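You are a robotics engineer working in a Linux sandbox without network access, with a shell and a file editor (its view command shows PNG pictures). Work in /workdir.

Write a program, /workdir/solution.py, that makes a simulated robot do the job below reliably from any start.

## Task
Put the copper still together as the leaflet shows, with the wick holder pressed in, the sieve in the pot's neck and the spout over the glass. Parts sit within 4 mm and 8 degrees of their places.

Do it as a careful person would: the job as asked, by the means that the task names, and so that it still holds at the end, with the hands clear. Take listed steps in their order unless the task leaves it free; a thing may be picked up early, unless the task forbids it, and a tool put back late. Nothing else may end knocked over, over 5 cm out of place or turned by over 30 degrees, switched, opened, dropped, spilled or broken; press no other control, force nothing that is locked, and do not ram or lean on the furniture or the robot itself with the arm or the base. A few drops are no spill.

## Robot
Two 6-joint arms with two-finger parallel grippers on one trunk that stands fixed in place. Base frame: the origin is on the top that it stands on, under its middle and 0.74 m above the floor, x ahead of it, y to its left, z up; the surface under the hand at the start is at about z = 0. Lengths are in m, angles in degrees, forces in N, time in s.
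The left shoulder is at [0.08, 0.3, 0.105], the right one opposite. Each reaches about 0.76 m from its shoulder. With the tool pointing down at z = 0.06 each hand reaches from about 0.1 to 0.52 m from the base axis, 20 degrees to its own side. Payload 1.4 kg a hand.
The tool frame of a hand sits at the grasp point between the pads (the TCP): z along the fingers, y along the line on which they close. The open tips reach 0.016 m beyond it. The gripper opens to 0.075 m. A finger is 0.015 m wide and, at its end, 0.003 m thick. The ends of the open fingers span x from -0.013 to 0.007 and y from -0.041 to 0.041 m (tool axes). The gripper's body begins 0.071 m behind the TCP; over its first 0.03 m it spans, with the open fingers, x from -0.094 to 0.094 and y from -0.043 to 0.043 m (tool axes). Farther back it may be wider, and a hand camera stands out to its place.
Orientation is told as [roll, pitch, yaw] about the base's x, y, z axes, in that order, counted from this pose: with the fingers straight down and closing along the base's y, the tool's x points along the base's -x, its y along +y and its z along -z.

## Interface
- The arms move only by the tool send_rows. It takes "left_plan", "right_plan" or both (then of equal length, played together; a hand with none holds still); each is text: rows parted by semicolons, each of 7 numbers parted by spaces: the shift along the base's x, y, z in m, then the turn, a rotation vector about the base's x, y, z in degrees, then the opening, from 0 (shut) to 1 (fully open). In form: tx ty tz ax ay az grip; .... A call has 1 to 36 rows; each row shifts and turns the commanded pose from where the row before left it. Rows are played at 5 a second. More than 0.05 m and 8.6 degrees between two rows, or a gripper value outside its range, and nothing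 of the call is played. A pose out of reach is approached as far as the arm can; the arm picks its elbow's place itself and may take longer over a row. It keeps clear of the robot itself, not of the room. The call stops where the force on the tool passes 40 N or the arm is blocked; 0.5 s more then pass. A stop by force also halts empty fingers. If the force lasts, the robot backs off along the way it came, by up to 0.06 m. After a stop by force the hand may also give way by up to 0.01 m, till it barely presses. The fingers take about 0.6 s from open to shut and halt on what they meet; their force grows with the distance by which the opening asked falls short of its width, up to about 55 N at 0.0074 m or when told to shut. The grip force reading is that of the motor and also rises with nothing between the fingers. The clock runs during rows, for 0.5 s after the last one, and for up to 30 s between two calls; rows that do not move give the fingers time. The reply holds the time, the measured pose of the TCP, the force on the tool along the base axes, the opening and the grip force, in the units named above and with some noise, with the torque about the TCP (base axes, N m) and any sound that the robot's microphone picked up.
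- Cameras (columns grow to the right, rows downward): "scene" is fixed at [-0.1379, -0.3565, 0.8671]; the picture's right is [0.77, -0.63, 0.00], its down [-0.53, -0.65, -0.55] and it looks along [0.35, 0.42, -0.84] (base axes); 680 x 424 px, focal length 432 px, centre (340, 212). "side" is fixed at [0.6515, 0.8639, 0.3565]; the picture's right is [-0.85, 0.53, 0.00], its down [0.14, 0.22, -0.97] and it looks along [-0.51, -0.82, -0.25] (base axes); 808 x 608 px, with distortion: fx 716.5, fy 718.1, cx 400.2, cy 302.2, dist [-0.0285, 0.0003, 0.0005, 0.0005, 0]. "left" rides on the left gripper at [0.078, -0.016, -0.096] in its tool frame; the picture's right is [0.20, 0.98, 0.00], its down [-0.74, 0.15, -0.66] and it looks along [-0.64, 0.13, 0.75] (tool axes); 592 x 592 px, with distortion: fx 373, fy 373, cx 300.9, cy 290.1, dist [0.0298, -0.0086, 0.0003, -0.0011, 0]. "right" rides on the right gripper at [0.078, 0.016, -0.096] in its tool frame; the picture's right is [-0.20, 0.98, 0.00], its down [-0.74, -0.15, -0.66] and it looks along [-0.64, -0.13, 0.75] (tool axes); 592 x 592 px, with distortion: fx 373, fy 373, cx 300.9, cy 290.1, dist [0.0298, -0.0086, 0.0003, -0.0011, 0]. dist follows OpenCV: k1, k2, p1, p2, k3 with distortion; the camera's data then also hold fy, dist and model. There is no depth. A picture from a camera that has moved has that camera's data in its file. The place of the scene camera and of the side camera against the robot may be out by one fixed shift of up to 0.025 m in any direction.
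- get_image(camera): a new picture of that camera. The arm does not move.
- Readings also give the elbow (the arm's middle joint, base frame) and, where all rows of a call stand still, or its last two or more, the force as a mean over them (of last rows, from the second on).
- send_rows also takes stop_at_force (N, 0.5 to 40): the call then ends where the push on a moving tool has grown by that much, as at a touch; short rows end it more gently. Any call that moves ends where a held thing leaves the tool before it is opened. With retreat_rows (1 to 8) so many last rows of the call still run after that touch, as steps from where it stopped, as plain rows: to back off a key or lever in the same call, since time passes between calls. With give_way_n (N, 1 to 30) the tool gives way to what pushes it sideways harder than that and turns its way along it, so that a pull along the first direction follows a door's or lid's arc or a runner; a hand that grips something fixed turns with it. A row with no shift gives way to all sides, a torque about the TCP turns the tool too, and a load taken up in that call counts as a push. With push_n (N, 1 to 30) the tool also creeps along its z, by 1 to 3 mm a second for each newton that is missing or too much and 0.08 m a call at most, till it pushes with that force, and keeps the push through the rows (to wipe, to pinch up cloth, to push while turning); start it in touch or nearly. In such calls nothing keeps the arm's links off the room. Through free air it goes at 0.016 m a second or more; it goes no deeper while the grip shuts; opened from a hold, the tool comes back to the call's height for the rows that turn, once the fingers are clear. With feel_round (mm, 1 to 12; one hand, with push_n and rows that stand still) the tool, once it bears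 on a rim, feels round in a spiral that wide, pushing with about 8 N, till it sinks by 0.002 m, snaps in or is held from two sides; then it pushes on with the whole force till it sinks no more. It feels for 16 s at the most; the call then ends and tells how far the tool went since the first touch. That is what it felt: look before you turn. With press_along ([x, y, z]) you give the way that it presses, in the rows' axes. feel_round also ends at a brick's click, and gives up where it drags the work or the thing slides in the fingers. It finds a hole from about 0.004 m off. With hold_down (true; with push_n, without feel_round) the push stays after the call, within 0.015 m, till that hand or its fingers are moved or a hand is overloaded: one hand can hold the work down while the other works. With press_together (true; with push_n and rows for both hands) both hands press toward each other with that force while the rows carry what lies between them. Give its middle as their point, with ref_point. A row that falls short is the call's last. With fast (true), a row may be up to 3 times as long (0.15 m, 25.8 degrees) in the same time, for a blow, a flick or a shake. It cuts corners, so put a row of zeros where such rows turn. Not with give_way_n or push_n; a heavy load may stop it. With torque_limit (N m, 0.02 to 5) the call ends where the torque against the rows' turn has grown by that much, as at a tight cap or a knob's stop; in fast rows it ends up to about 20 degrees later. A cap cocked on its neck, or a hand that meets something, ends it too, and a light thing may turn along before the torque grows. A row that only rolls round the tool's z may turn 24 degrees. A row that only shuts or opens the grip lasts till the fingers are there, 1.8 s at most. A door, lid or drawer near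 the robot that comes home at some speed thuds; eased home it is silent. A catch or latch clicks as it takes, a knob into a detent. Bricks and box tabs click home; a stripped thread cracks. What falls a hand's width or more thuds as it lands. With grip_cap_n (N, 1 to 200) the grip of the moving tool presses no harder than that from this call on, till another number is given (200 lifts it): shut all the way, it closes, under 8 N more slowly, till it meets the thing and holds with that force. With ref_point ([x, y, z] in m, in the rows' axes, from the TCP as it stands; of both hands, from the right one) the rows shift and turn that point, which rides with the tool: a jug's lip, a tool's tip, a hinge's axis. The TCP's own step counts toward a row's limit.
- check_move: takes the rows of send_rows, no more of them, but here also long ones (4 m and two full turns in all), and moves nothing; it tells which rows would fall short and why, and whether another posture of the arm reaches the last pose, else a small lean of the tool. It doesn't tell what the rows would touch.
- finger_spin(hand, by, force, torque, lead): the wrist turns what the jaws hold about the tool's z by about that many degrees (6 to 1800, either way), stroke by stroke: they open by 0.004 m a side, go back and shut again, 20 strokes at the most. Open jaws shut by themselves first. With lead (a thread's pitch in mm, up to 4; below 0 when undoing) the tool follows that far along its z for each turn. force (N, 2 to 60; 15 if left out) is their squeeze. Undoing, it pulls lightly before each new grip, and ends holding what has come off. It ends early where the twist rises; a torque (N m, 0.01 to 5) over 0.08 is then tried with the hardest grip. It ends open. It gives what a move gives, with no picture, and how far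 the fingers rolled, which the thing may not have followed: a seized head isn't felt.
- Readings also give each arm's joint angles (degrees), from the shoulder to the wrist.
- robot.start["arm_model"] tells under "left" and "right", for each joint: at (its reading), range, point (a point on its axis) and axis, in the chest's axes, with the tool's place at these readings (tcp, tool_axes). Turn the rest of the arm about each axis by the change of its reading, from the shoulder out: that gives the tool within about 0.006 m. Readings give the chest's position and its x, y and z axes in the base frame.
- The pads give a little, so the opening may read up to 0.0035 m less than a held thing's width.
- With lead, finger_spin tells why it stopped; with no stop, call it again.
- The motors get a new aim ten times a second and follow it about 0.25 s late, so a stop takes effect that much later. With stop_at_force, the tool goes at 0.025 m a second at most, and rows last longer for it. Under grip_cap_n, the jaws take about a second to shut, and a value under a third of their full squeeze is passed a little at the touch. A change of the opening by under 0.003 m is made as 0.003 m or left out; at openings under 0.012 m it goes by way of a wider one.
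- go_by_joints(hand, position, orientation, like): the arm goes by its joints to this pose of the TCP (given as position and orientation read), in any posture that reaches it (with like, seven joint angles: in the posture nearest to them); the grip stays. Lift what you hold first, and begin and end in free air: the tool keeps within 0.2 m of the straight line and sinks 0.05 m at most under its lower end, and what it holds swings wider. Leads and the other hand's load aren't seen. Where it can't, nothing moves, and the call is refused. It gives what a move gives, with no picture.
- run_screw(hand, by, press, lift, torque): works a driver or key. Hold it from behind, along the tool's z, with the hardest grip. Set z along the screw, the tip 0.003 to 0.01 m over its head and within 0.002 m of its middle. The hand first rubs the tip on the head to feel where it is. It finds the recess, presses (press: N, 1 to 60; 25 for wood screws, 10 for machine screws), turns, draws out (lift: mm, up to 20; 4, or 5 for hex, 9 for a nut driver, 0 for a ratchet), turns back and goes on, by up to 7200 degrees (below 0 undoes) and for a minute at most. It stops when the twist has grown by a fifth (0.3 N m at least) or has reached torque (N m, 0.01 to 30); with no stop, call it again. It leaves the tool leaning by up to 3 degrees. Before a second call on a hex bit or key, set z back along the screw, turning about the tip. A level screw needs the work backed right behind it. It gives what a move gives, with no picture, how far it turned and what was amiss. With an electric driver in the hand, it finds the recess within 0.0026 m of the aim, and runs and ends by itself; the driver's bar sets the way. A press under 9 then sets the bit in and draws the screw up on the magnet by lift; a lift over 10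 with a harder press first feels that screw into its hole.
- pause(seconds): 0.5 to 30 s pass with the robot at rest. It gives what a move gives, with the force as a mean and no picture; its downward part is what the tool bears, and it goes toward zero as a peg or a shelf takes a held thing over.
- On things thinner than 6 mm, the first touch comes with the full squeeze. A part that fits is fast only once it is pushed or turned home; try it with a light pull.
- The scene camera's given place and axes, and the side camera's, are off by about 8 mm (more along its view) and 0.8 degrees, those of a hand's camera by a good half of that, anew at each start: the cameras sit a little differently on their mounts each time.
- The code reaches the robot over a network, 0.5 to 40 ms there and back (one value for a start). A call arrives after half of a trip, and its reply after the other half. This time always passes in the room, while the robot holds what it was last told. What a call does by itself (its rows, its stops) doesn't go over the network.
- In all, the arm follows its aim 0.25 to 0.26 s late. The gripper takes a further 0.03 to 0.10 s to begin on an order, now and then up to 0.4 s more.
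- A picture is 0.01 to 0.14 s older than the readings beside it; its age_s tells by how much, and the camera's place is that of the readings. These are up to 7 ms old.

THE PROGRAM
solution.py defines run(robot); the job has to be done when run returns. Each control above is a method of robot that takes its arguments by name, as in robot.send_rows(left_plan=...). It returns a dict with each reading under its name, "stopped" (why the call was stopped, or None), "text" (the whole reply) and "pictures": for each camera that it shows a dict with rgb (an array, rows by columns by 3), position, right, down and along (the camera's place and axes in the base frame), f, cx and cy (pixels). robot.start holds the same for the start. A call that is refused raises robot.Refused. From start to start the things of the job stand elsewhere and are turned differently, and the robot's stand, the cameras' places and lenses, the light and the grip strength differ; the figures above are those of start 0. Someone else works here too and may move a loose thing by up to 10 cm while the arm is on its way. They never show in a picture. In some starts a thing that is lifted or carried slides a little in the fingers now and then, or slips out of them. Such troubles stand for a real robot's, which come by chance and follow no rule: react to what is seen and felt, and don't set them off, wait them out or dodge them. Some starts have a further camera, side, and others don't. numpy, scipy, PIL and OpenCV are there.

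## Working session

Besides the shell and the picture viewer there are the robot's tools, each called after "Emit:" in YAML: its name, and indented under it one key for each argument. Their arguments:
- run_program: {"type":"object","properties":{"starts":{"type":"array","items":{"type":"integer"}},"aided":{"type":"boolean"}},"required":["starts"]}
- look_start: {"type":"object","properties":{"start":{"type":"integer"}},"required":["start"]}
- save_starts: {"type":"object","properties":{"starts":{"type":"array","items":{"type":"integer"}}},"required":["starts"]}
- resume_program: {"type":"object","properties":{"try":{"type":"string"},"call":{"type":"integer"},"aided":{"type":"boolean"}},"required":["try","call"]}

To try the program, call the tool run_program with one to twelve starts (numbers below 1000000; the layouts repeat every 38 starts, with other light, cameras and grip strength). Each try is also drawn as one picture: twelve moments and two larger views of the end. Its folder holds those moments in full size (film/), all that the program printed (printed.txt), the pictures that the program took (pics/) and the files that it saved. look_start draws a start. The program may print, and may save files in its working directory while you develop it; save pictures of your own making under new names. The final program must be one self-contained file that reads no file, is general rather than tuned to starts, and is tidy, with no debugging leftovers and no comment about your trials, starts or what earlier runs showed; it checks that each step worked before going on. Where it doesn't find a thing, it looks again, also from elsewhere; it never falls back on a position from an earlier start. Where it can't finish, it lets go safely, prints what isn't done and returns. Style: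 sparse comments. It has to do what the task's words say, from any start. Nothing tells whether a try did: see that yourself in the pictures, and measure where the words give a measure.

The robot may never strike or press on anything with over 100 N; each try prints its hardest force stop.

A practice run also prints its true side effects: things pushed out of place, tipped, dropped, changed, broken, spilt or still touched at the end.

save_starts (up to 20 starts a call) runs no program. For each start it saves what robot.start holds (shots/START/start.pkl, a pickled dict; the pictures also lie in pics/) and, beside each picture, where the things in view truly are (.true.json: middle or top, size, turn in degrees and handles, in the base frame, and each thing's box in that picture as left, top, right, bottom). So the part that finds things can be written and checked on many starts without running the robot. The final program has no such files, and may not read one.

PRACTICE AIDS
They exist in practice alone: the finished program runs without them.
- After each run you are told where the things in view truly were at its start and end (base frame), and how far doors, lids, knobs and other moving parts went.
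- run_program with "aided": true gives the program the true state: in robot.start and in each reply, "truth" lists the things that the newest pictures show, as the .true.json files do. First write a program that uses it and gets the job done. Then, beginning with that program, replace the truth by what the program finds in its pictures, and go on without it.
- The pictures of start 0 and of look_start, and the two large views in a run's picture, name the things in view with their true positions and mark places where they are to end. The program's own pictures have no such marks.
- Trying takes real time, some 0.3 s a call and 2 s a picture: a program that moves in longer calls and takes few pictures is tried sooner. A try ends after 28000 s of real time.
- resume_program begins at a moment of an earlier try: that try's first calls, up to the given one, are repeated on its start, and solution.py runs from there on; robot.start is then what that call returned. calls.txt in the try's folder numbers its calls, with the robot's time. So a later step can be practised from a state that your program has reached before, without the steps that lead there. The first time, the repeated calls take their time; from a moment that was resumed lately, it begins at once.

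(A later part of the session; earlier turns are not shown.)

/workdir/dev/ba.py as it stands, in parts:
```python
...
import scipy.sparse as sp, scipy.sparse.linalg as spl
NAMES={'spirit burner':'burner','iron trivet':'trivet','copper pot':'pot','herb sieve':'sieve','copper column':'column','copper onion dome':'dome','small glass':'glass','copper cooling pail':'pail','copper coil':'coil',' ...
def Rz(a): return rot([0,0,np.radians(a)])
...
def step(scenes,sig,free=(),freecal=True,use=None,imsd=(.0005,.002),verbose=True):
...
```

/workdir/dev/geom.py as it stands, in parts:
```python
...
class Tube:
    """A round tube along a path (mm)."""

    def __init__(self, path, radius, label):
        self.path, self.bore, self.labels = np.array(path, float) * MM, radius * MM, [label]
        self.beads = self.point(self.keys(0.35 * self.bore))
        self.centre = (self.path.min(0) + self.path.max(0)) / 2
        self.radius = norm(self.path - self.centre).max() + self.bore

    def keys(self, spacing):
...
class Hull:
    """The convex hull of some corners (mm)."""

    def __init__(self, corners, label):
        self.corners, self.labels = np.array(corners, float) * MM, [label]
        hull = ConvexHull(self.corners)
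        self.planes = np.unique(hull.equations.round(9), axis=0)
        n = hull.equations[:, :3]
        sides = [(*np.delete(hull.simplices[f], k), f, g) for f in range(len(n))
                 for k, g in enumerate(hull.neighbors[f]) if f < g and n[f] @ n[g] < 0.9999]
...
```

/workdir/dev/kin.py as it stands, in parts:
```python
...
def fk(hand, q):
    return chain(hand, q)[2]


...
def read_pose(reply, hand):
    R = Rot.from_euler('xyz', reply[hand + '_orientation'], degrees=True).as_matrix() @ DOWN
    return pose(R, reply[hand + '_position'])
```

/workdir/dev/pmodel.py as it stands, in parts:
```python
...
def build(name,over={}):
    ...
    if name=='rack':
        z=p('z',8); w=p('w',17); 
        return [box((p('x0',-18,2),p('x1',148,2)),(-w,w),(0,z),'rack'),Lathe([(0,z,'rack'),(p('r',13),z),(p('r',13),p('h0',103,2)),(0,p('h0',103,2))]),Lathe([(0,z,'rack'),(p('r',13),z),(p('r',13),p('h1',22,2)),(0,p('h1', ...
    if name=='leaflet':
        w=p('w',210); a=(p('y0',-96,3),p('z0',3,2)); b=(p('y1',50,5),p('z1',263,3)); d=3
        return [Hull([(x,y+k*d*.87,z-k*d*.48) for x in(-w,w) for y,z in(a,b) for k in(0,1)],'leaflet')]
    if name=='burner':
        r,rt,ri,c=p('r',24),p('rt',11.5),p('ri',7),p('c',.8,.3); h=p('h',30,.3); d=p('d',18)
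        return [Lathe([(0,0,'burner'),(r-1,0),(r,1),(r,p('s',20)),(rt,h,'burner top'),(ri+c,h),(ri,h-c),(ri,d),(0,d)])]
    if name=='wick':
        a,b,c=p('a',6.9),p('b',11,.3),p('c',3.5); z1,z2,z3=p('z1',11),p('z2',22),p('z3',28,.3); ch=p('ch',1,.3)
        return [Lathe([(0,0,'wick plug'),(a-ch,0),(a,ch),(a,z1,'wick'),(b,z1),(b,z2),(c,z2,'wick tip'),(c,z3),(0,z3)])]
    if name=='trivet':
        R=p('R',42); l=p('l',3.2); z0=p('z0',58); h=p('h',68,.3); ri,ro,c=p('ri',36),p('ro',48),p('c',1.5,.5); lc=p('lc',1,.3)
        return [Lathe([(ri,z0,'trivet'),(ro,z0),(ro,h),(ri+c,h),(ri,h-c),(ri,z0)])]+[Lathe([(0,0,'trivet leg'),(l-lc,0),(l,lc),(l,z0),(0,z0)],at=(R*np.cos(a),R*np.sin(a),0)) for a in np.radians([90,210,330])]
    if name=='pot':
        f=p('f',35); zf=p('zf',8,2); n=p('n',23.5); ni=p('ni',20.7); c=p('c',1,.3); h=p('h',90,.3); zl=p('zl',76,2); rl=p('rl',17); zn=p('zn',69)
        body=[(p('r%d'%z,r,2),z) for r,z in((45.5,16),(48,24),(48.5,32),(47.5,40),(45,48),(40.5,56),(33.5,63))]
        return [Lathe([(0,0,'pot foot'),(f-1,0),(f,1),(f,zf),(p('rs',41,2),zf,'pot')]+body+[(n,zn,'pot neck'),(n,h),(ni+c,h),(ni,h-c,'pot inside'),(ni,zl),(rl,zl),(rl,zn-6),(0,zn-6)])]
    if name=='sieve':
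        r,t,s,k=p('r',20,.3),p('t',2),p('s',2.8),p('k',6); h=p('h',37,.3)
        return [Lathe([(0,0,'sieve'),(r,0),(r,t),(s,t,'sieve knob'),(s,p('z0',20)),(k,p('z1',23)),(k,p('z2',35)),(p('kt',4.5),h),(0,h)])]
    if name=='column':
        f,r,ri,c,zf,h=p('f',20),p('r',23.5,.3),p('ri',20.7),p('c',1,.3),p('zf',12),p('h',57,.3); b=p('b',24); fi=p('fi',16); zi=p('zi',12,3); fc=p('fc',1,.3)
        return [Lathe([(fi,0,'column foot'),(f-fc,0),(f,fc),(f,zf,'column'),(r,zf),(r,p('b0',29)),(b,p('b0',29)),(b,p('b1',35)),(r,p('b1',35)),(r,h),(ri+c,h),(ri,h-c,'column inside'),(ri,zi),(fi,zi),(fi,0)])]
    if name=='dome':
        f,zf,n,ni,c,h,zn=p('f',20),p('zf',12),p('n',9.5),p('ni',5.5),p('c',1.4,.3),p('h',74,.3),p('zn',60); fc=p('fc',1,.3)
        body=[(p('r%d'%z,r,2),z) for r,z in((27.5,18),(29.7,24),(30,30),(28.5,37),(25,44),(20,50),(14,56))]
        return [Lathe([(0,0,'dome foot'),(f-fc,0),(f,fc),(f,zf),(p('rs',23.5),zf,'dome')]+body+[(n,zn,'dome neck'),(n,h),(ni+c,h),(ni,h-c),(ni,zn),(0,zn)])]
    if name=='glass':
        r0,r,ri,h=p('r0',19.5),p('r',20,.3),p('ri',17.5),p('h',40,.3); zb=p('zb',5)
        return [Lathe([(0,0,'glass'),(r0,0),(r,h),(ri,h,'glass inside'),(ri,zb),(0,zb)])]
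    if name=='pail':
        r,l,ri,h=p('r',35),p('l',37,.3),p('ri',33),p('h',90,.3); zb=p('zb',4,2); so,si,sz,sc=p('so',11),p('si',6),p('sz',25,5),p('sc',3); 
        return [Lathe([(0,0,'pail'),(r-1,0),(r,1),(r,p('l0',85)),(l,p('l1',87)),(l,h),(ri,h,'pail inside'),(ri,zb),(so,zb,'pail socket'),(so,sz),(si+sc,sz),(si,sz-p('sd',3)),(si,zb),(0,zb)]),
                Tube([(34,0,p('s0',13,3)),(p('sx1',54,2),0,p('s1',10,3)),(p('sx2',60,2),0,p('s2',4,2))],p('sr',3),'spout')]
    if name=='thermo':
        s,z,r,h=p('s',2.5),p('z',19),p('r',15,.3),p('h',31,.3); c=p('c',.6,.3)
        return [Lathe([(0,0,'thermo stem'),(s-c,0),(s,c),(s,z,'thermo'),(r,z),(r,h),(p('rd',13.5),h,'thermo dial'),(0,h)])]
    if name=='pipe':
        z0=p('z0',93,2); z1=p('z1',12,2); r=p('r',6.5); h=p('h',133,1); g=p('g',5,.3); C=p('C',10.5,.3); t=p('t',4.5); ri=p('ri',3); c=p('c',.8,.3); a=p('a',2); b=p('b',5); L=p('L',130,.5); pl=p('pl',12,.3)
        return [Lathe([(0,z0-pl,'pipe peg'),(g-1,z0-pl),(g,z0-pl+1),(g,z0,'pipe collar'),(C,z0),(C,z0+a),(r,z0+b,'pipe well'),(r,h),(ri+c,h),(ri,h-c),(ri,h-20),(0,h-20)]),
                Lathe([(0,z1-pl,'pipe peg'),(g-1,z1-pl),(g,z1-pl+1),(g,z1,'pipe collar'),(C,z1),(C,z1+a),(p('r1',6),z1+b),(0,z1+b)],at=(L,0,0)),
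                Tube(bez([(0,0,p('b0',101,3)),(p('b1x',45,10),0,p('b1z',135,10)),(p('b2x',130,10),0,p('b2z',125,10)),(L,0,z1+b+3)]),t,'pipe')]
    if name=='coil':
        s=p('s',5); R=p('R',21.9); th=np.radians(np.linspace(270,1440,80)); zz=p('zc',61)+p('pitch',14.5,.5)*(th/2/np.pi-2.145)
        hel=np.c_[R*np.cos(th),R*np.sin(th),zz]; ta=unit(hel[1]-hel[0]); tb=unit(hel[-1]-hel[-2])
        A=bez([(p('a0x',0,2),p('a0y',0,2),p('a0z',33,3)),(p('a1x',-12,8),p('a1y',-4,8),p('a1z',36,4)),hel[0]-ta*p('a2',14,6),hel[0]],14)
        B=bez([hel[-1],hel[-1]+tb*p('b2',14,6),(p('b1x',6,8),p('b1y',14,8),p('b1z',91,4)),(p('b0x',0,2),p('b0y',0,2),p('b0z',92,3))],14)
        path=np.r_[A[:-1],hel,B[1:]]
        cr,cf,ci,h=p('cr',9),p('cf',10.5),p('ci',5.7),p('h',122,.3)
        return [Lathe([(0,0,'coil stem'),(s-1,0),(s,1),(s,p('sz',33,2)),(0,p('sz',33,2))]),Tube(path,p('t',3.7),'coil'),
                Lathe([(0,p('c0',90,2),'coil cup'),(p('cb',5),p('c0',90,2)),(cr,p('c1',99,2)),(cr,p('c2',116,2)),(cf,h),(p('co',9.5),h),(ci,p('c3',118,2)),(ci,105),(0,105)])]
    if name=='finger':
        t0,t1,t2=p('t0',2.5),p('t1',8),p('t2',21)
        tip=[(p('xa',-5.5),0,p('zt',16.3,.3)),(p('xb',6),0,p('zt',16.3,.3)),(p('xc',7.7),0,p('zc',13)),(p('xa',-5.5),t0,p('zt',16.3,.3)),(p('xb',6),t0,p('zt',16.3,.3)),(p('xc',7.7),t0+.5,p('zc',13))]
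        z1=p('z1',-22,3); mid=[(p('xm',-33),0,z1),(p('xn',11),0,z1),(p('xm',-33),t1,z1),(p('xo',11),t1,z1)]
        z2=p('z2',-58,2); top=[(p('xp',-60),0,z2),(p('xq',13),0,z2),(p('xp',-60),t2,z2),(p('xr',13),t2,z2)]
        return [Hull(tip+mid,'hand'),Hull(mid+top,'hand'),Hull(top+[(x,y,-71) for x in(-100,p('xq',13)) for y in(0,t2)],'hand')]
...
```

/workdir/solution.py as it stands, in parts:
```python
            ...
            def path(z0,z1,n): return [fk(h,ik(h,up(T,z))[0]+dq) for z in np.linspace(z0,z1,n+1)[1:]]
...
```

View /workdir/tmp/a.png

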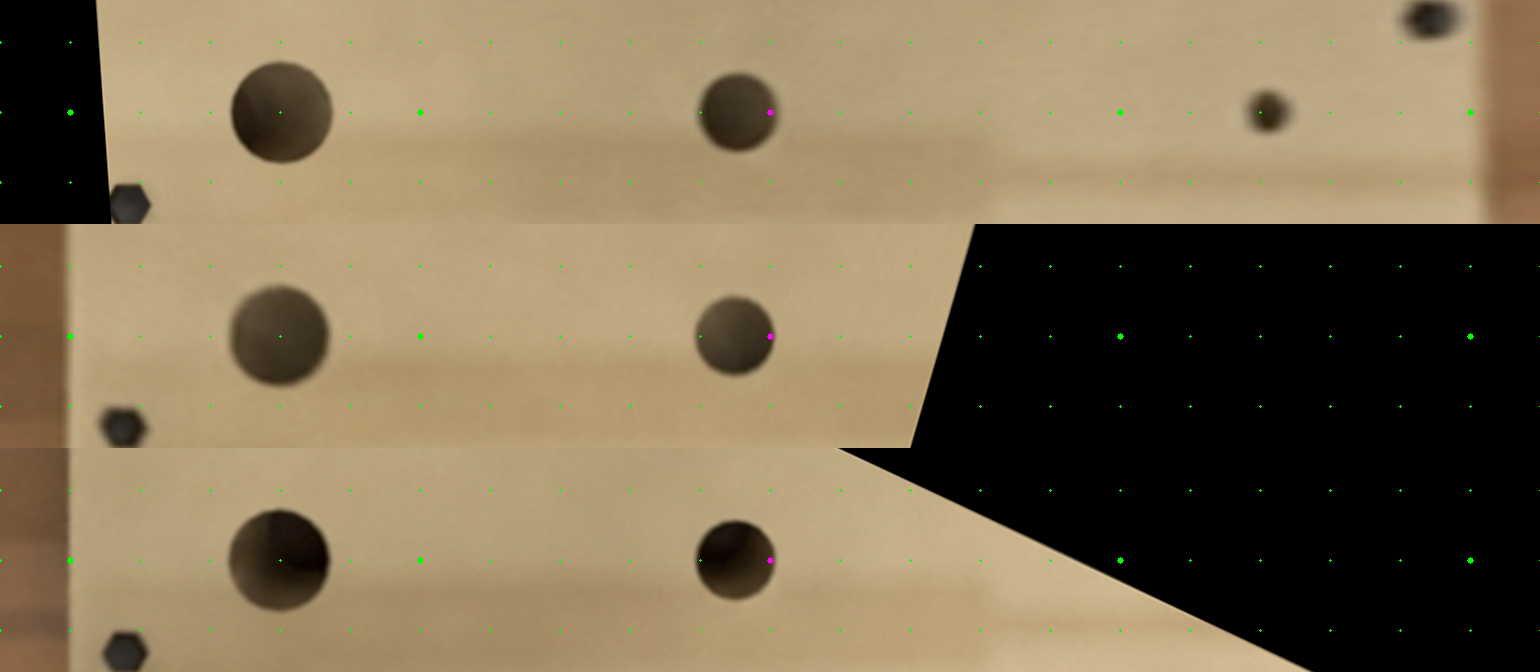

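```bash
mkdir -p /workdir/src && cd /workdir/src && cat > a_kin.py <<'E'
"""Puts the copper still together with two arms and their hand cameras."""
import base64
import zlib
from collections import namedtuple
from functools import cached_property

import cv2
import numpy as np
from scipy.sparse.csgraph import dijkstra
from scipy.spatial import ConvexHull, cKDTree
from scipy.spatial.transform import Rotation

MM, DEG = 1e-3, np.pi / 180
UP = np.array([0.0, 0.0, 1.0])
FAR = 0.05


class Trouble(Exception):
    """A step did not go as planned."""


# ---------------------------------------------------------------- poses

def dot(a, b):
    return (a * b).sum(-1)


def norm(v):
    return np.linalg.norm(v, axis=-1)


def unit(v):
    v = np.asarray(v, float)
    return v / np.maximum(norm(v), 1e-12)[..., None]


def pose(R=None, p=(0, 0, 0)):
    p = np.asarray(p, float)
    R = np.eye(3) if R is None else np.asarray(R, float)
    T = np.zeros(np.broadcast_shapes(R.shape[:-2], p.shape[:-1]) + (4, 4))
    T[..., :3, :3], T[..., :3, 3], T[..., 3, 3] = R, p, 1
    return T


def shift(p):
    return pose(None, p)


def spin(axis, angle):
    """Turns about the x, y or z axis (0, 1, 2)."""
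    c, s, i, j = np.cos(angle), np.sin(angle), (axis + 1) % 3, (axis + 2) % 3
    T = np.zeros(np.shape(angle) + (4, 4)) + np.eye(4)
    T[..., i, i], T[..., i, j], T[..., j, i], T[..., j, j] = c, -s, s, c
    return T


def inv(T):
    R = T[..., :3, :3].swapaxes(-1, -2)
    return pose(R, -(R @ T[..., :3, 3:])[..., 0])


def apply(T, points):
    return np.asarray(points) @ T[..., :3, :3].swapaxes(-1, -2) + (T[..., None, :3, 3] if T.ndim > 2 else T[:3, 3])


def nudge(T, step):
    """T shifted by step[:3] and turned about its origin by step[3:], both in the outer axes."""
    return pose(Rotation.from_rotvec(step[..., 3:]).as_matrix() @ T[..., :3, :3], T[..., :3, 3] + step[..., :3])


def offset(A, B):
    """The step that nudges A to B."""
    turn = Rotation.from_matrix(B[..., :3, :3] @ A[..., :3, :3].swapaxes(-1, -2)).as_rotvec()
    return np.concatenate([B[..., :3, 3] - A[..., :3, 3], turn], -1)


def small(step):
    return nudge(np.eye(4), np.asarray(step, float))


def tilt(T):
    return np.arccos(np.clip(T[..., 2, 2], -1, 1))


# ---------------------------------------------------------------- kinematics

SIDE = {'left': 1.0, 'right': -1.0}
DOWN = np.diag([-1.0, 1.0, -1.0])
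UPPER, FORE, FORE_BEND, WRIST, TOOL_Z, TOOL_X = 0.264, 0.25224, 13.76 * DEG, 0.074, 0.1663, 0.044
LIMITS = DEG * np.array([[-145, -80, 42, -88, -80, -118], [145, 110, 165, 88, 80, 118]])
FULL = 0.075


def foot(hand):
    return np.array([0.06, 0.3 * SIDE[hand], 0.105])


def links(q):
    """Frames of the upper arm, forearm, wrist and tool, from the arm's foot."""
    q = np.moveaxis(np.asarray(q, float), -1, 0)
    upper = spin(2, q[0]) @ shift([0.02, 0, 0]) @ spin(1, q[1])
    fore = upper @ shift([0, 0, UPPER]) @ spin(1, q[2])
    wrist = fore @ shift([-FORE * np.sin(FORE_BEND), 0, FORE * np.cos(FORE_BEND)]) @ spin(1, q[3])
    tool = wrist @ shift([0, 0, WRIST]) @ spin(0, -q[4]) @ spin(2, q[5]) @ shift([TOOL_X, 0, TOOL_Z])
    return upper, fore, wrist, tool


def joints(T):
    """Joint angles for tool poses given from the arm's foot; out of reach, the elbow is straight."""
    x, z = T[..., :3, 0], T[..., :3, 2]
    knuckle = T[..., :3, 3] - TOOL_Z * z - TOOL_X * x
    q0 = np.arctan2(knuckle[..., 1], knuckle[..., 0])
    out = np.stack([np.cos(q0), np.sin(q0), 0 * q0], -1)
    across = np.cross(UP, out)
    pitch = np.arctan2(dot(z, out), z[..., 2]) % (2 * np.pi)
    r, h = dot(knuckle, out) - 0.02 - WRIST * np.sin(pitch), knuckle[..., 2] - WRIST * np.cos(pitch)
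    bend = np.arccos(np.clip((r * r + h * h - UPPER ** 2 - FORE ** 2) / (2 * UPPER * FORE), -1, 1))
    q1 = np.arctan2(r, h) - np.arctan2(FORE * np.sin(bend), UPPER + FORE * np.cos(bend))
    x0 = out * np.cos(pitch)[..., None] - UP * np.sin(pitch)[..., None]
    return np.stack([q0, q1, bend + FORE_BEND, pitch - q1 - bend - FORE_BEND,
                     np.arcsin(np.clip(dot(z, across), -1, 1)), np.arctan2(dot(x, np.cross(z, x0)), dot(x, x0))], -1)


def room(q):
    """How far the joints are from their limits and the wrist from the base axis, as an angle."""
    elbow, pitch = q[..., 1] + q[..., 2], q[..., 1:4].sum(-1)
    out = 0.02 + UPPER * np.sin(q[..., 1]) + FORE * np.sin(elbow - FORE_BEND) + WRIST * np.sin(pitch)
    return np.minimum(np.minimum(q - LIMITS[0], LIMITS[1] - q).min(-1), 4 * (out - 0.06))


def read_pose(reply, hand):
    R = Rotation.from_euler('xyz', reply[hand + '_orientation'], degrees=True).as_matrix() @ DOWN
    return pose(R, reply[hand + '_position'])


def mount(hand):
    s = SIDE[hand]
    u, _, vt = np.linalg.svd([[0.2031 * s, -0.7389, -0.6425], [0.9792, 0.1533 * s, 0.1333 * s], [0, -0.6562, 0.7546]])
    return pose(u @ vt, [0.078, -0.016 * s, -0.096])
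E
cat > b_geom.py <<'E'
from a_kin import *


# ---------------------------------------------------------------- solids

def spread(counts):
    """For runs of the given lengths: the run of each element and the fraction along it."""
    counts = np.maximum(np.ceil(counts), 1).astype(int)
    run = np.repeat(np.arange(len(counts)), counts)
    return run, (np.arange(len(run)) - (np.cumsum(counts) - counts)[run] + 0.5) / counts[run]


def bezier(points, count):
    a, b, c, d = np.array(points, float)
    t = np.linspace(0, 1, count)[:, None]
    return (1 - t) ** 3 * a + 3 * t * (1 - t) ** 2 * b + 3 * t * t * (1 - t) * c + t ** 3 * d


class Lathe:
    """A turned solid about z. Profile rows: radius, height (mm) and the label of the faces from there on."""

    def __init__(self, profile, at=(0, 0, 0), notch=0.0):
        self.rz = np.array([p[:2] for p in profile], float) * MM
        self.at, self.notch, self.labels = np.array(at, float) * MM, notch * MM, []
        for p in profile[:-1]:
            self.labels.append(p[2] if len(p) > 2 else self.labels[-1])
        self.step = np.diff(self.rz, axis=0)
        self.normal = unit(self.step[:, ::-1] * [1, -1])
        middle = (self.rz[:, 1].min() + self.rz[:, 1].max()) / 2
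        self.centre, self.radius = self.at + middle * UP, norm(self.rz - [0, middle]).max()

    def kept(self, x, y):
        return (x < 0) | (abs(y) >= self.notch)

    def place(self, rz, turn):
        return np.c_[rz[:, 0] * np.cos(turn), rz[:, 0] * np.sin(turn), rz[:, 1]]

    def hit(self, eye, rays):
        o = eye - self.at
        (r0, z0), (dr, dz) = self.rz[:-1].T, self.step.T
        flat = abs(dz) < 1e-7
        slope = dr / np.where(flat, 1, dz)
        aa, ab = dot(rays[:, :2], rays[:, :2])[:, None], (rays[:, :2] @ o[:2])[:, None]
        rise = rays[:, 2:] + 1e-12
        a, b = r0 + slope * (o[2] - z0), slope * rise
        A, B = aa - b * b, ab - a * b
        disc = B * B - A * (o[:2] @ o[:2] - a * a)
        t = (-B - np.sign(dz) * np.sqrt(np.maximum(disc, 0))) / (A + 1e-18)
        u = np.where(disc > 0, (o[2] + t * rise - z0) / np.where(flat, 1, dz), -1)
        t[:, flat] = (z0[flat] - o[2]) / rise
        r2 = o[:2] @ o[:2] + t[:, flat] * (2 * ab + t[:, flat] * aa)
        u[:, flat] = (np.sqrt(np.maximum(r2, 0)) - r0[flat]) / dr[flat]
        ok = (u >= 0) & (u <= 1) & (t > 0)
        if self.notch:
            ok &= self.kept(o[0] + t * rays[:, :1], o[1] + t * rays[:, 1:2])
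        t[~ok] = np.inf
        return t.min(1), t.argmin(1)

    def edges(self, eye, spacing):
        """Points on the creases and the outline, their directions and the outward normals there."""
        o = eye - self.at
        far, bearing = np.hypot(o[0], o[1]), np.arctan2(o[1], o[0])
        (r, z), n, before = self.rz[:-1].T, self.normal, np.roll(self.normal, 1, 0)
        i, u = spread(2 * np.pi * r / spacing)
        turn = 2 * np.pi * u
        view = np.c_[far * np.cos(turn - bearing) - r[i], o[2] - z[i]]
        front, front_before = dot(view, n[i]) > 0, dot(view, before[i]) > 0
        crease = (dot(n, before) < 0.8) | (np.array(self.labels) != np.roll(self.labels, 1))
        ok = (r[i] > 0) & ((front != front_before) | (front & crease[i]))
        i, turn = i[ok], turn[ok]
        c = (r - n[:, 1] * (o[2] - z) / (n[:, 0] + 1e-12)) / (far + 1e-12)
        j, u = spread(norm(self.step) / spacing)
        j, u = j[abs(c[j]) < 1], u[abs(c[j]) < 1]
        side = bearing + np.r_[np.arccos(c[j]), -np.arccos(c[j])]
        j, u = np.tile(j, 2), np.tile(u, 2)
        points = self.place(np.r_[self.rz[i], self.rz[j] + u[:, None] * self.step[j]], np.r_[turn, side])
        along = np.r_[np.c_[-np.sin(turn), np.cos(turn), 0 * turn], unit(self.place(self.step[j], side))]
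        out = self.place(np.r_[unit(n + before)[i], n[j]], np.r_[turn, side])
        ok = self.kept(points[:, 0], points[:, 1])
        return points[ok] + self.at, along[ok], out[ok]

    @cached_property
    def field(self):
        cell, corner = 0.5 * MM, np.array([0, self.rz[:, 1].min() - FAR])
        solid = np.zeros(((self.rz.max(0) + FAR - corner) / cell + 2).astype(int)[::-1], np.uint8)
        cv2.fillPoly(solid, [np.rint((self.rz - corner) / cell).astype(np.int32)], 1)
        inside, outside = (cv2.distanceTransform(m, cv2.DIST_L2, cv2.DIST_MASK_PRECISE) for m in (solid, 1 - solid))
        return cell, corner[1], (outside - inside) * cell

    def distance(self, points):
        cell, low, field = self.field
        x, y, z = (points - self.at).T
        row = np.clip((z - low) / cell + 0.5, 0, len(field) - 1).astype(int)
        return field[row, np.minimum(np.hypot(x, y) / cell + 0.5, field.shape[1] - 1).astype(int)]

    def balls(self, spacing):
        j, u = spread(norm(self.step) / spacing)
        rz = self.rz[j] + (u - u[np.searchsorted(j, j)])[:, None] * self.step[j]
        i, u = spread(2 * np.pi * rz[:, 0] / spacing)
        return np.c_[self.place(rz[i], 2 * np.pi * u) + self.at, 0 * u]


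class Tube:
    """A round tube along a path (mm)."""

    def __init__(self, path, thickness, label):
        self.path, self.bore, self.labels = np.array(path, float) * MM, thickness * MM / 2, [label]
        self.beads = self.middle(0.4 * self.bore)
        self.tree = cKDTree(self.beads)
        self.centre = (self.path.min(0) + self.path.max(0)) / 2
        self.radius = norm(self.path - self.centre).max() + self.bore

    def middle(self, spacing):
        length = np.r_[0, np.cumsum(norm(np.diff(self.path, axis=0)))]
        s = np.linspace(0, length[-1], int(length[-1] / spacing) + 2)
        return np.stack([np.interp(s, length, a) for a in self.path.T], 1)

    def hit(self, eye, rays):
        c = self.beads - eye
        mid = rays @ c.T
        i, j = np.nonzero(mid > np.sqrt(np.maximum(dot(c, c) - self.bore ** 2, 0)))
        t = np.full(len(rays), np.inf)
        np.minimum.at(t, i, mid[i, j] - np.sqrt(np.maximum(mid[i, j] ** 2 - dot(c, c)[j] + self.bore ** 2, 0)))
        return t, np.zeros(len(t), int)

    def edges(self, eye, spacing):
        mid = self.middle(spacing)
        along = unit(np.gradient(mid, axis=0))
        view = eye - mid - along * dot(eye - mid, along)[:, None]
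        lean = np.minimum(self.bore / norm(view), 1)[:, None]
        side = np.cross(along, unit(view)) * np.sqrt(1 - lean ** 2)
        out = np.r_[unit(view) * lean + side, unit(view) * lean - side]
        return np.r_[mid, mid] + self.bore * out, np.r_[along, along], out

    def distance(self, points):
        return self.tree.query(points, distance_upper_bound=2 * FAR)[0] - self.bore

    def balls(self, spacing):
        mid = self.middle(spacing)
        return np.c_[mid, np.full(len(mid), self.bore)]


class Hull:
    """The convex hull of some corners (mm)."""

    def __init__(self, corners, label):
        self.corners, self.labels = np.array(corners, float) * MM, [label]
        hull = ConvexHull(self.corners)
        self.planes = np.unique(hull.equations.round(9), axis=0)
        n = hull.equations[:, :3]
        sides = np.array([(*np.delete(hull.simplices[f], k), f, g) for f in range(len(n))
                          for k, g in enumerate(hull.neighbors[f]) if f < g and n[f] @ n[g] < 0.9999])
        self.ends, self.faces = sides[:, :2], n[sides[:, 2:]]
        self.centre = (self.corners.min(0) + self.corners.max(0)) / 2
        self.radius = norm(self.corners - self.centre).max()

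    def hit(self, eye, rays):
        rate = rays @ self.planes[:, :3].T + 1e-15
        t = -(self.planes[:, :3] @ eye + self.planes[:, 3]) / rate
        near, far = np.where(rate < 0, t, -np.inf).max(1), np.where(rate > 0, t, np.inf).min(1)
        return np.where((near < far) & (near > 0), near, np.inf), np.zeros(len(t), int)

    def edges(self, eye, spacing):
        a, b = self.corners[self.ends.T]
        front = dot(self.faces, (eye - a)[:, None]) > 0
        shown = (front[:, 0] != front[:, 1]) | (front[:, 0] & (dot(self.faces[:, 0], self.faces[:, 1]) < 0.8))
        i, u = spread(norm(b - a) / spacing)
        i, u = i[shown[i]], u[shown[i]]
        return a[i] + (b - a)[i] * u[:, None], unit(b - a)[i], unit(self.faces.sum(1))[i]

    def distance(self, points):
        return (self.planes[:, :3] @ points.T + self.planes[:, 3:]).max(0)

    def balls(self, spacing):
        return np.c_[self.corners, np.zeros(len(self.corners))]


def box(xs, ys, zs, label=''):
    return Hull([(x, y, z) for x in xs for y in ys for z in zs], label)


class Shape:
    """Some solids that make one body."""

    def __init__(self, *solids):
        self.solids = solids
        points = np.concatenate([s.balls(5 * MM) for s in solids])
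        self.low, self.high = (points[:, :3] - points[:, 3:]).min(0), (points[:, :3] + points[:, 3:]).max(0)
        self.centre = (self.low + self.high) / 2
        self.radius = (norm(points[:, :3] - self.centre) + points[:, 3]).max() + MM

    @cached_property
    def balls(self):
        spacing = 4 * MM + self.radius / 10
        balls = np.concatenate([s.balls(spacing) for s in self.solids])
        return balls[np.unique(np.rint(balls[:, :3] / (0.6 * spacing)), axis=0, return_index=True)[1]]

    @cached_property
    def classes(self):
        return [np.array([LABELS.index(label) for label in s.labels]) for s in self.solids]

    def cast(self, T, eye, rays):
        """Distance to the first face that each ray meets, and the class of that face."""
        eye, rays = apply(inv(T), eye), rays @ T[:3, :3]
        best, kind = np.full(len(rays), np.inf), np.zeros(len(rays), int)
        for solid, classes in zip(self.solids, self.classes):
            c = solid.centre - eye
            mid = rays @ c
            near = np.flatnonzero((c @ c - mid * mid < solid.radius ** 2) & (mid > -solid.radius))
            if len(near):
                t, face = solid.hit(eye, rays[near])
                nearer = t < best[near]
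                best[near[nearer]], kind[near[nearer]] = t[nearer], classes[face[nearer]]
        return best, kind

    def distance(self, points):
        return np.min([s.distance(points) for s in self.solids], 0)
E
cat > c_models.py <<'E'
from b_geom import *


# ---------------------------------------------------------------- the kit (mm)

def ring(inner, outer, low, high, bevel, label, **more):
    return Lathe([(inner, low, label), (outer, low), (outer, high), (inner + bevel, high), (inner, high - bevel),
                  (inner, low)], **more)


def post(radius, low, high, label, x=0):
    return Lathe([(0, low, label), (radius, low), (radius, high), (0, high)], at=(x, 0, 0))


def helix():
    turn = np.linspace(270, 1440, 80) * DEG
    return np.r_[bezier([(0, 0, 33.5), (-16.8, -3.4, 36.5), (-15.7, -23.9, 38.3), (0, -21.9, 40)], 14)[:-1],
                 np.c_[21.9 * np.cos(turn), 21.9 * np.sin(turn), 29.14 + 2.305 * turn],
                 bezier([(21.9, 0, 87.1), (23.7, 13.9, 88.5), (3.3, 17.3, 91), (0, 0, 91.8)], 14)[1:]]


def finger():
    tip = [(x, y, z) for x, z, thick in ((-5, 15.5, 2.3), (6.1, 15.5, 2.3), (6.4, 12.9, 2.8)) for y in (0, thick)]
    mid = [(-27.9, 0, -16.6), (7.9, 0, -16.6), (-27.9, 6.6, -16.6), (8.5, 6.6, -16.6)]
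    top = [(x, y, -58) for x in (-55.8, 10.7) for y in (0, 21.9)]
    root = [(x, y, -71) for x in (-100, 10.7) for y in (0, 21.9)]
    return Shape(Hull(tip + mid, 'hand'), Hull(mid + top, 'hand'), Hull(top + root, 'hand'))


LEGS = [(43 * np.cos(a * DEG), 43 * np.sin(a * DEG), 0) for a in (90, 210, 330)]
SHAPES = {
    'board': Shape(
        box((-64.4, 230), (-64.6, 64.6), (0, 19.6), 'board'),
        ring(24.6, 28.1, 19.6, 26.5, 1.1, 'board ring'),
        ring(20.7, 24.1, 19.6, 24.5, 1.1, 'board ring', at=(196, 0, 0)),
        *(ring(4.3, 8, 19.6, 31.6, 1.1, 'board socket', at=at) for at in LEGS),
        ring(36.5, 41.2, 70, 83.6, 1.5, 'board rim', at=(130, 0, 0), notch=8),
        Lathe([(0, 19.6, 'board stand'), (35.9, 19.6), (25.3, 25.1), (25.3, 57), (32, 64.9), (41.2, 64.9), (41.2, 70),
               (0, 70)], at=(130, 0, 0))),
    'strip': Shape(
        box((-100.2, 100.2), (-22.2, 22.2), (0, 19.6), 'strip'),
        *(post(r, 19.6, 19.65, 'strip', x) for r, x in ((7.2, -70), (5.7, -5), (3.1, 70)))),
    'rack': Shape(
        box((-20.1, 150.1), (-18.1, 18.1), (0, 7.4), 'rack'),
        post(13, 7.4, 104, 'rack'), post(13, 7.4, 21.6, 'rack', 130)),
    'leaflet': Shape(
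        Hull([(x, y, z) for x in (-210.4, 210.4) for y, z in ((-96.7, 4.5), (50.4, 259.7), (53, 258.3), (-94, 0))],
             'leaflet')),
    'burner': Shape(Lathe(
        [(0, 0, 'burner'), (23, 0), (23.9, 1), (23.9, 18.8, 'burner top'), (12.1, 30), (8.1, 30), (7.3, 29.2),
         (7.3, 18.4), (0, 18.4)])),
    'wick': Shape(Lathe(
        [(0, 0, 'wick plug'), (5.5, 0), (6.6, 1.1), (6.6, 10.4, 'wick'), (11, 10.4), (11, 21.7),
         (3.3, 21.7, 'wick tip'), (3.3, 28), (0, 28)])),
    'trivet': Shape(
        ring(37.7, 47.9, 58.1, 67.9, 1.5, 'trivet'),
        *(Lathe([(0, 0, 'trivet leg'), (2.6, 0), (3.6, 1), (3.6, 58.1), (0, 58.1)], at=at) for at in LEGS)),
    'pot': Shape(Lathe(
        [(0, 0, 'pot'), (34.6, 0), (35.6, 1), (35.6, 7.7), (43.2, 7.7), (47, 16), (49.2, 24), (50, 32), (48.9, 40),
         (46.3, 48), (41.6, 56), (33.8, 63), (24, 70, 'pot neck'), (24, 89.7), (21.9, 89.7), (20.7, 88.5, 'pot inside'),
         (20.7, 71), (17, 71), (17, 70), (40, 40), (33, 5), (0, 5)])),
    'sieve': Shape(Lathe(
        [(0, 0, 'sieve'), (19.8, 0), (19.8, 2.5), (2.6, 2.5, 'sieve knob'), (2.6, 20), (6.1, 22.8), (6.1, 35),
         (5, 36.8), (0, 36.8)])),
    'column': Shape(Lathe(
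        [(17, 0, 'column foot'), (19.3, 0), (20.1, 0.8), (20.1, 11.6, 'column'), (23.9, 11.6), (23.9, 29.5),
         (24.1, 29.5), (24.1, 36.8), (23.9, 36.8), (23.9, 56.5), (22, 56.5), (20.7, 55.2, 'column inside'), (20.7, 15.6),
         (17, 15.6), (17, 0)])),
    'dome': Shape(Lathe(
        [(0, 0, 'dome foot'), (19, 0), (19.9, 0.9), (19.9, 11.8), (23.8, 11.8, 'dome'), (27.2, 18), (29, 24), (29.4, 30),
         (28.1, 37), (24.3, 44), (17.4, 50), (11.6, 56), (9.5, 60.2, 'dome neck'), (9.5, 74), (7.4, 74), (5.5, 72.1),
         (5.5, 60), (0, 60)])),
    'glass': Shape(Lathe(
        [(0, 0, 'glass'), (19.3, 0), (20.1, 40), (17, 40, 'glass inside'), (17, 6), (0, 6)])),
    'pail': Shape(
        Lathe([(0, 0, 'pail'), (34.5, 0), (35.5, 1), (35.5, 85.3), (37.5, 86.9), (37.5, 89.7), (33.6, 89.7, 'pail inside'),
               (33.6, 2.5), (12, 2.5), (12, 33), (9.8, 33), (5.7, 22), (5.7, 2.5), (0, 2.5)]),
        Tube([(34, 0, 11.5), (54.4, 0, 9.3), (59.9, 0, 4)], 6.2, 'pail spout')),
    'coil': Shape(
        Lathe([(0, 0, 'coil stem'), (4, 0), (5, 1), (5, 33.3), (0, 33.3)]),
        Tube(helix(), 6.85, 'coil'),
        Lathe([(0, 90.8, 'coil cup'), (4.7, 90.8), (9, 99.3), (9, 116.3), (10.7, 122), (8.9, 122), (5.5, 117.7),
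               (5.5, 105), (0, 105)])),
    'pipe': Shape(
        Lathe([(0, 81.2, 'pipe end'), (4, 81.2), (5, 82.2), (5, 93.2), (10.3, 93.2), (10.3, 95.5), (6.1, 98.7, 'pipe well'),
               (6.1, 132.7), (3.7, 132.7), (2.8, 131.8), (2.8, 112), (0, 112)]),
        Lathe([(0, 0, 'pipe end'), (4, 0), (5, 1), (5, 11.8), (10.3, 11.8), (10.3, 14.1), (6.1, 17.3), (0, 17.3)],
              at=(130, 0, 0)),
        Tube(bezier([(0, 0, 98.8), (38.4, 0, 133.7), (139.4, 0, 127.8), (130, 0, 20.3)], 40), 9.6, 'pipe')),
    'thermometer': Shape(Lathe(
        [(0, 0, 'thermometer stem'), (2, 0), (2.5, 0.5), (2.5, 19, 'thermometer'), (14.9, 19), (14.9, 30.4),
         (14.1, 30.4, 'thermometer dial'), (0, 30.4)])),
}
FIXTURES, PARTS = list(SHAPES)[:4], list(SHAPES)[4:]
FINGER, PALM = finger(), Shape(box((-100, 12), (-43, 43), (-95, -62), 'hand'))
LABELS = ['', 'hand', *dict.fromkeys(label for shape in SHAPES.values() for s in shape.solids for label in s.labels)]
OWNER = np.array([list(SHAPES).index(label.split()[0]) if k > 1 else -1 for k, label in enumerate(LABELS)])
E
python3 - <<'E'
import sys; sys.path.insert(0,'/workdir/dev')
from c_models import *
import b_geom; b_geom.LABELS=LABELS
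import kin
q=np.random.default_rng(0).uniform(LIMITS[0],LIMITS[1],(5000,6)); q=q[room(q)>0]
T=shift(foot('left'))@links(q)[3]; print(len(q),abs(T-kin.fk('left',q)).max(),np.mean(abs(joints(links(q)[3])-q).max(1)<1e-6))
print(len(LABELS),LABELS); print({n:len(s.balls) for n,s in SHAPES.items()})
E
```

```text
3893 8.881784197001252e-16 0.9894682763935269
42 ['', 'hand', 'board', 'board ring', 'board socket', 'board rim', 'board stand', 'strip', 'rack', 'leaflet', 'burner', 'burner top', 'wick plug', 'wick', 'wick tip', 'trivet', 'trivet leg', 'pot', 'pot neck', 'pot inside', 'sieve', 'sieve knob', 'column foot', 'column', 'column inside', 'dome foot', 'dome', 'dome neck', 'glass', 'glass inside', 'pail', 'pail inside', 'pail spout', 'coil stem', 'coil', 'coil cup', 'pipe end', 'pipe well', 'pipe', 'thermometer stem', 'thermometer', 'thermometer dial']
{'board': 156, 'strip': 17, 'rack': 70, 'leaflet': 4, 'burner': 199, 'wick': 105, 'trivet': 204, 'pot': 650, 'sieve': 111, 'column': 368, 'dome': 288, 'glass': 260, 'pail': 428, 'coil': 112, 'pipe': 62, 'thermometer': 90}
```

```bash
cd /workdir && ls -la . src dev tmp runs && wc -l src/* dev/*.py
```

```text
.:
total 44
drwxr-xr-x  9 agent agent 4096 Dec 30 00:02 .
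drwxr-xr-x 22 root  root  4096 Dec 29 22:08 ..
drwxr-xr-x  3 agent agent 4096 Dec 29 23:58 dev
drwxr-xr-x  2 agent agent 4096 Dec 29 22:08 pics
drwxr-xr-x 10 agent agent 4096 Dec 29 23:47 runs
drwxr-xr-x 40 agent agent 4096 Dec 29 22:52 shots
-rw-r--r--  1 agent agent 1897 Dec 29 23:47 solution.py
drwxr-xr-x  2 agent agent 4096 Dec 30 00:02 src
drwxr-xr-x  3 agent agent 4096 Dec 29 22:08 start0
drwxr-xr-x  2 agent agent 4096 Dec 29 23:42 tmp

dev:
total 160
drwxr-xr-x 3 agent agent  4096 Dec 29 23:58 .
drwxr-xr-x 9 agent agent  4096 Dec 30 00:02 ..
drwxr-xr-x 2 agent agent  4096 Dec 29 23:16 __pycache__
-rw-r--r-- 1 agent agent  7884 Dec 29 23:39 ba.py
-rw-r--r-- 1 agent agent  2728 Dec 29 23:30 data.py
-rw-r--r-- 1 agent agent  1566 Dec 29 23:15 errfit.py
-rw-r--r-- 1 agent agent  5963 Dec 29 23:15 ex.py
-rw-r--r-- 1 agent agent  9616 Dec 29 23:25 geom.py
-rw-r--r-- 1 agent agent  3684 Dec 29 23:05 kin.py
-rw-r--r-- 1 agent agent 81651 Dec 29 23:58 layouts.pkl
-rw-r--r-- 1 agent agent   849 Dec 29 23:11 mont.py
-rw-r--r-- 1 agent agent  6817 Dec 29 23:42 params.json
-rw-r--r-- 1 agent agent  7522 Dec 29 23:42 pmodel.py
-rw-r--r-- 1 agent agent  4176 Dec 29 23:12 sfm.py

runs:
total 40
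drwxr-xr-x 10 agent agent 4096 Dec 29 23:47 .
drwxr-xr-x  9 agent agent 4096 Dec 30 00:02 ..
drwxr-xr-x  3 agent agent 4096 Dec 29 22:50 002_start1
drwxr-xr-x  4 agent agent 4096 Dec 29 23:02 004_start0
drwxr-xr-x  4 agent agent 4096 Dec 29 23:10 005_start0
drwxr-xr-x  4 agent agent 4096 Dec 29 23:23 006_start0
drwxr-xr-x  4 agent agent 4096 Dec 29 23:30 007_start12
drwxr-xr-x  4 agent agent 4096 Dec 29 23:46 008_start0
drwxr-xr-x  4 agent agent 4096 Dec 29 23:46 008_start12
drwxr-xr-x  4 agent agent 4096 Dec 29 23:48 009_start12

src:
total 36
drwxr-xr-x 2 agent agent  4096 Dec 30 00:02 .
drwxr-xr-x 9 agent agent  4096 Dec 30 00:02 ..
-rw-r--r-- 1 agent agent  4833 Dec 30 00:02 a_kin.py
-rw-r--r-- 1 agent agent 10116 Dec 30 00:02 b_geom.py
-rw-r--r-- 1 agent agent  5764 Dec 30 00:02 c_models.py

tmp:
total 367400
drwxr-xr-x 2 agent agent      4096 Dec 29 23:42 .
drwxr-xr-x 9 agent agent      4096 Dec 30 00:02 ..
-rw-r--r-- 1 agent agent 107324734 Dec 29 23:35 S0.pkl
-rw-r--r-- 1 agent agent 107325233 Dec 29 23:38 S0b.pkl
-rw-r--r-- 1 agent agent  15487480 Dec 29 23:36 S12.pkl
-rw-r--r-- 1 agent agent  15487941 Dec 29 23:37 S12b.pkl
-rw-r--r-- 1 agent agent 122815110 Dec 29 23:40 SS.pkl
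-rw-r--r-- 1 agent agent    537874 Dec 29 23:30 a.jpg
-rw-r--r-- 1 agent agent    524853 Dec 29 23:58 a.png
-rw-r--r-- 1 agent agent    828921 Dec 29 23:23 b.jpg
-rw-r--r-- 1 agent agent   2331793 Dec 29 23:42 b.png
-rw-r--r-- 1 agent agent    862048 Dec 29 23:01 scenes0.jpg
-rw-r--r-- 1 agent agent    882034 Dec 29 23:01 scenes1.jpg
-rw-r--r-- 1 agent agent    882360 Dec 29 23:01 scenes2.jpg
-rw-r--r-- 1 agent agent    859660 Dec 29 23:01 scenes3.jpg
-rw-r--r-- 1 agent agent     13757 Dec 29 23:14 sfm5.pkl
  139 src/a_kin.py
  217 src/b_geom.py
   97 src/c_models.py
  123 dev/ba.py
   45 dev/data.py
   22 dev/errfit.py
   99 dev/ex.py
  215 dev/geom.py
   99 dev/kin.py
   14 dev/mont.py
   84 dev/pmodel.py
   66 dev/sfm.py
 1220 total
```

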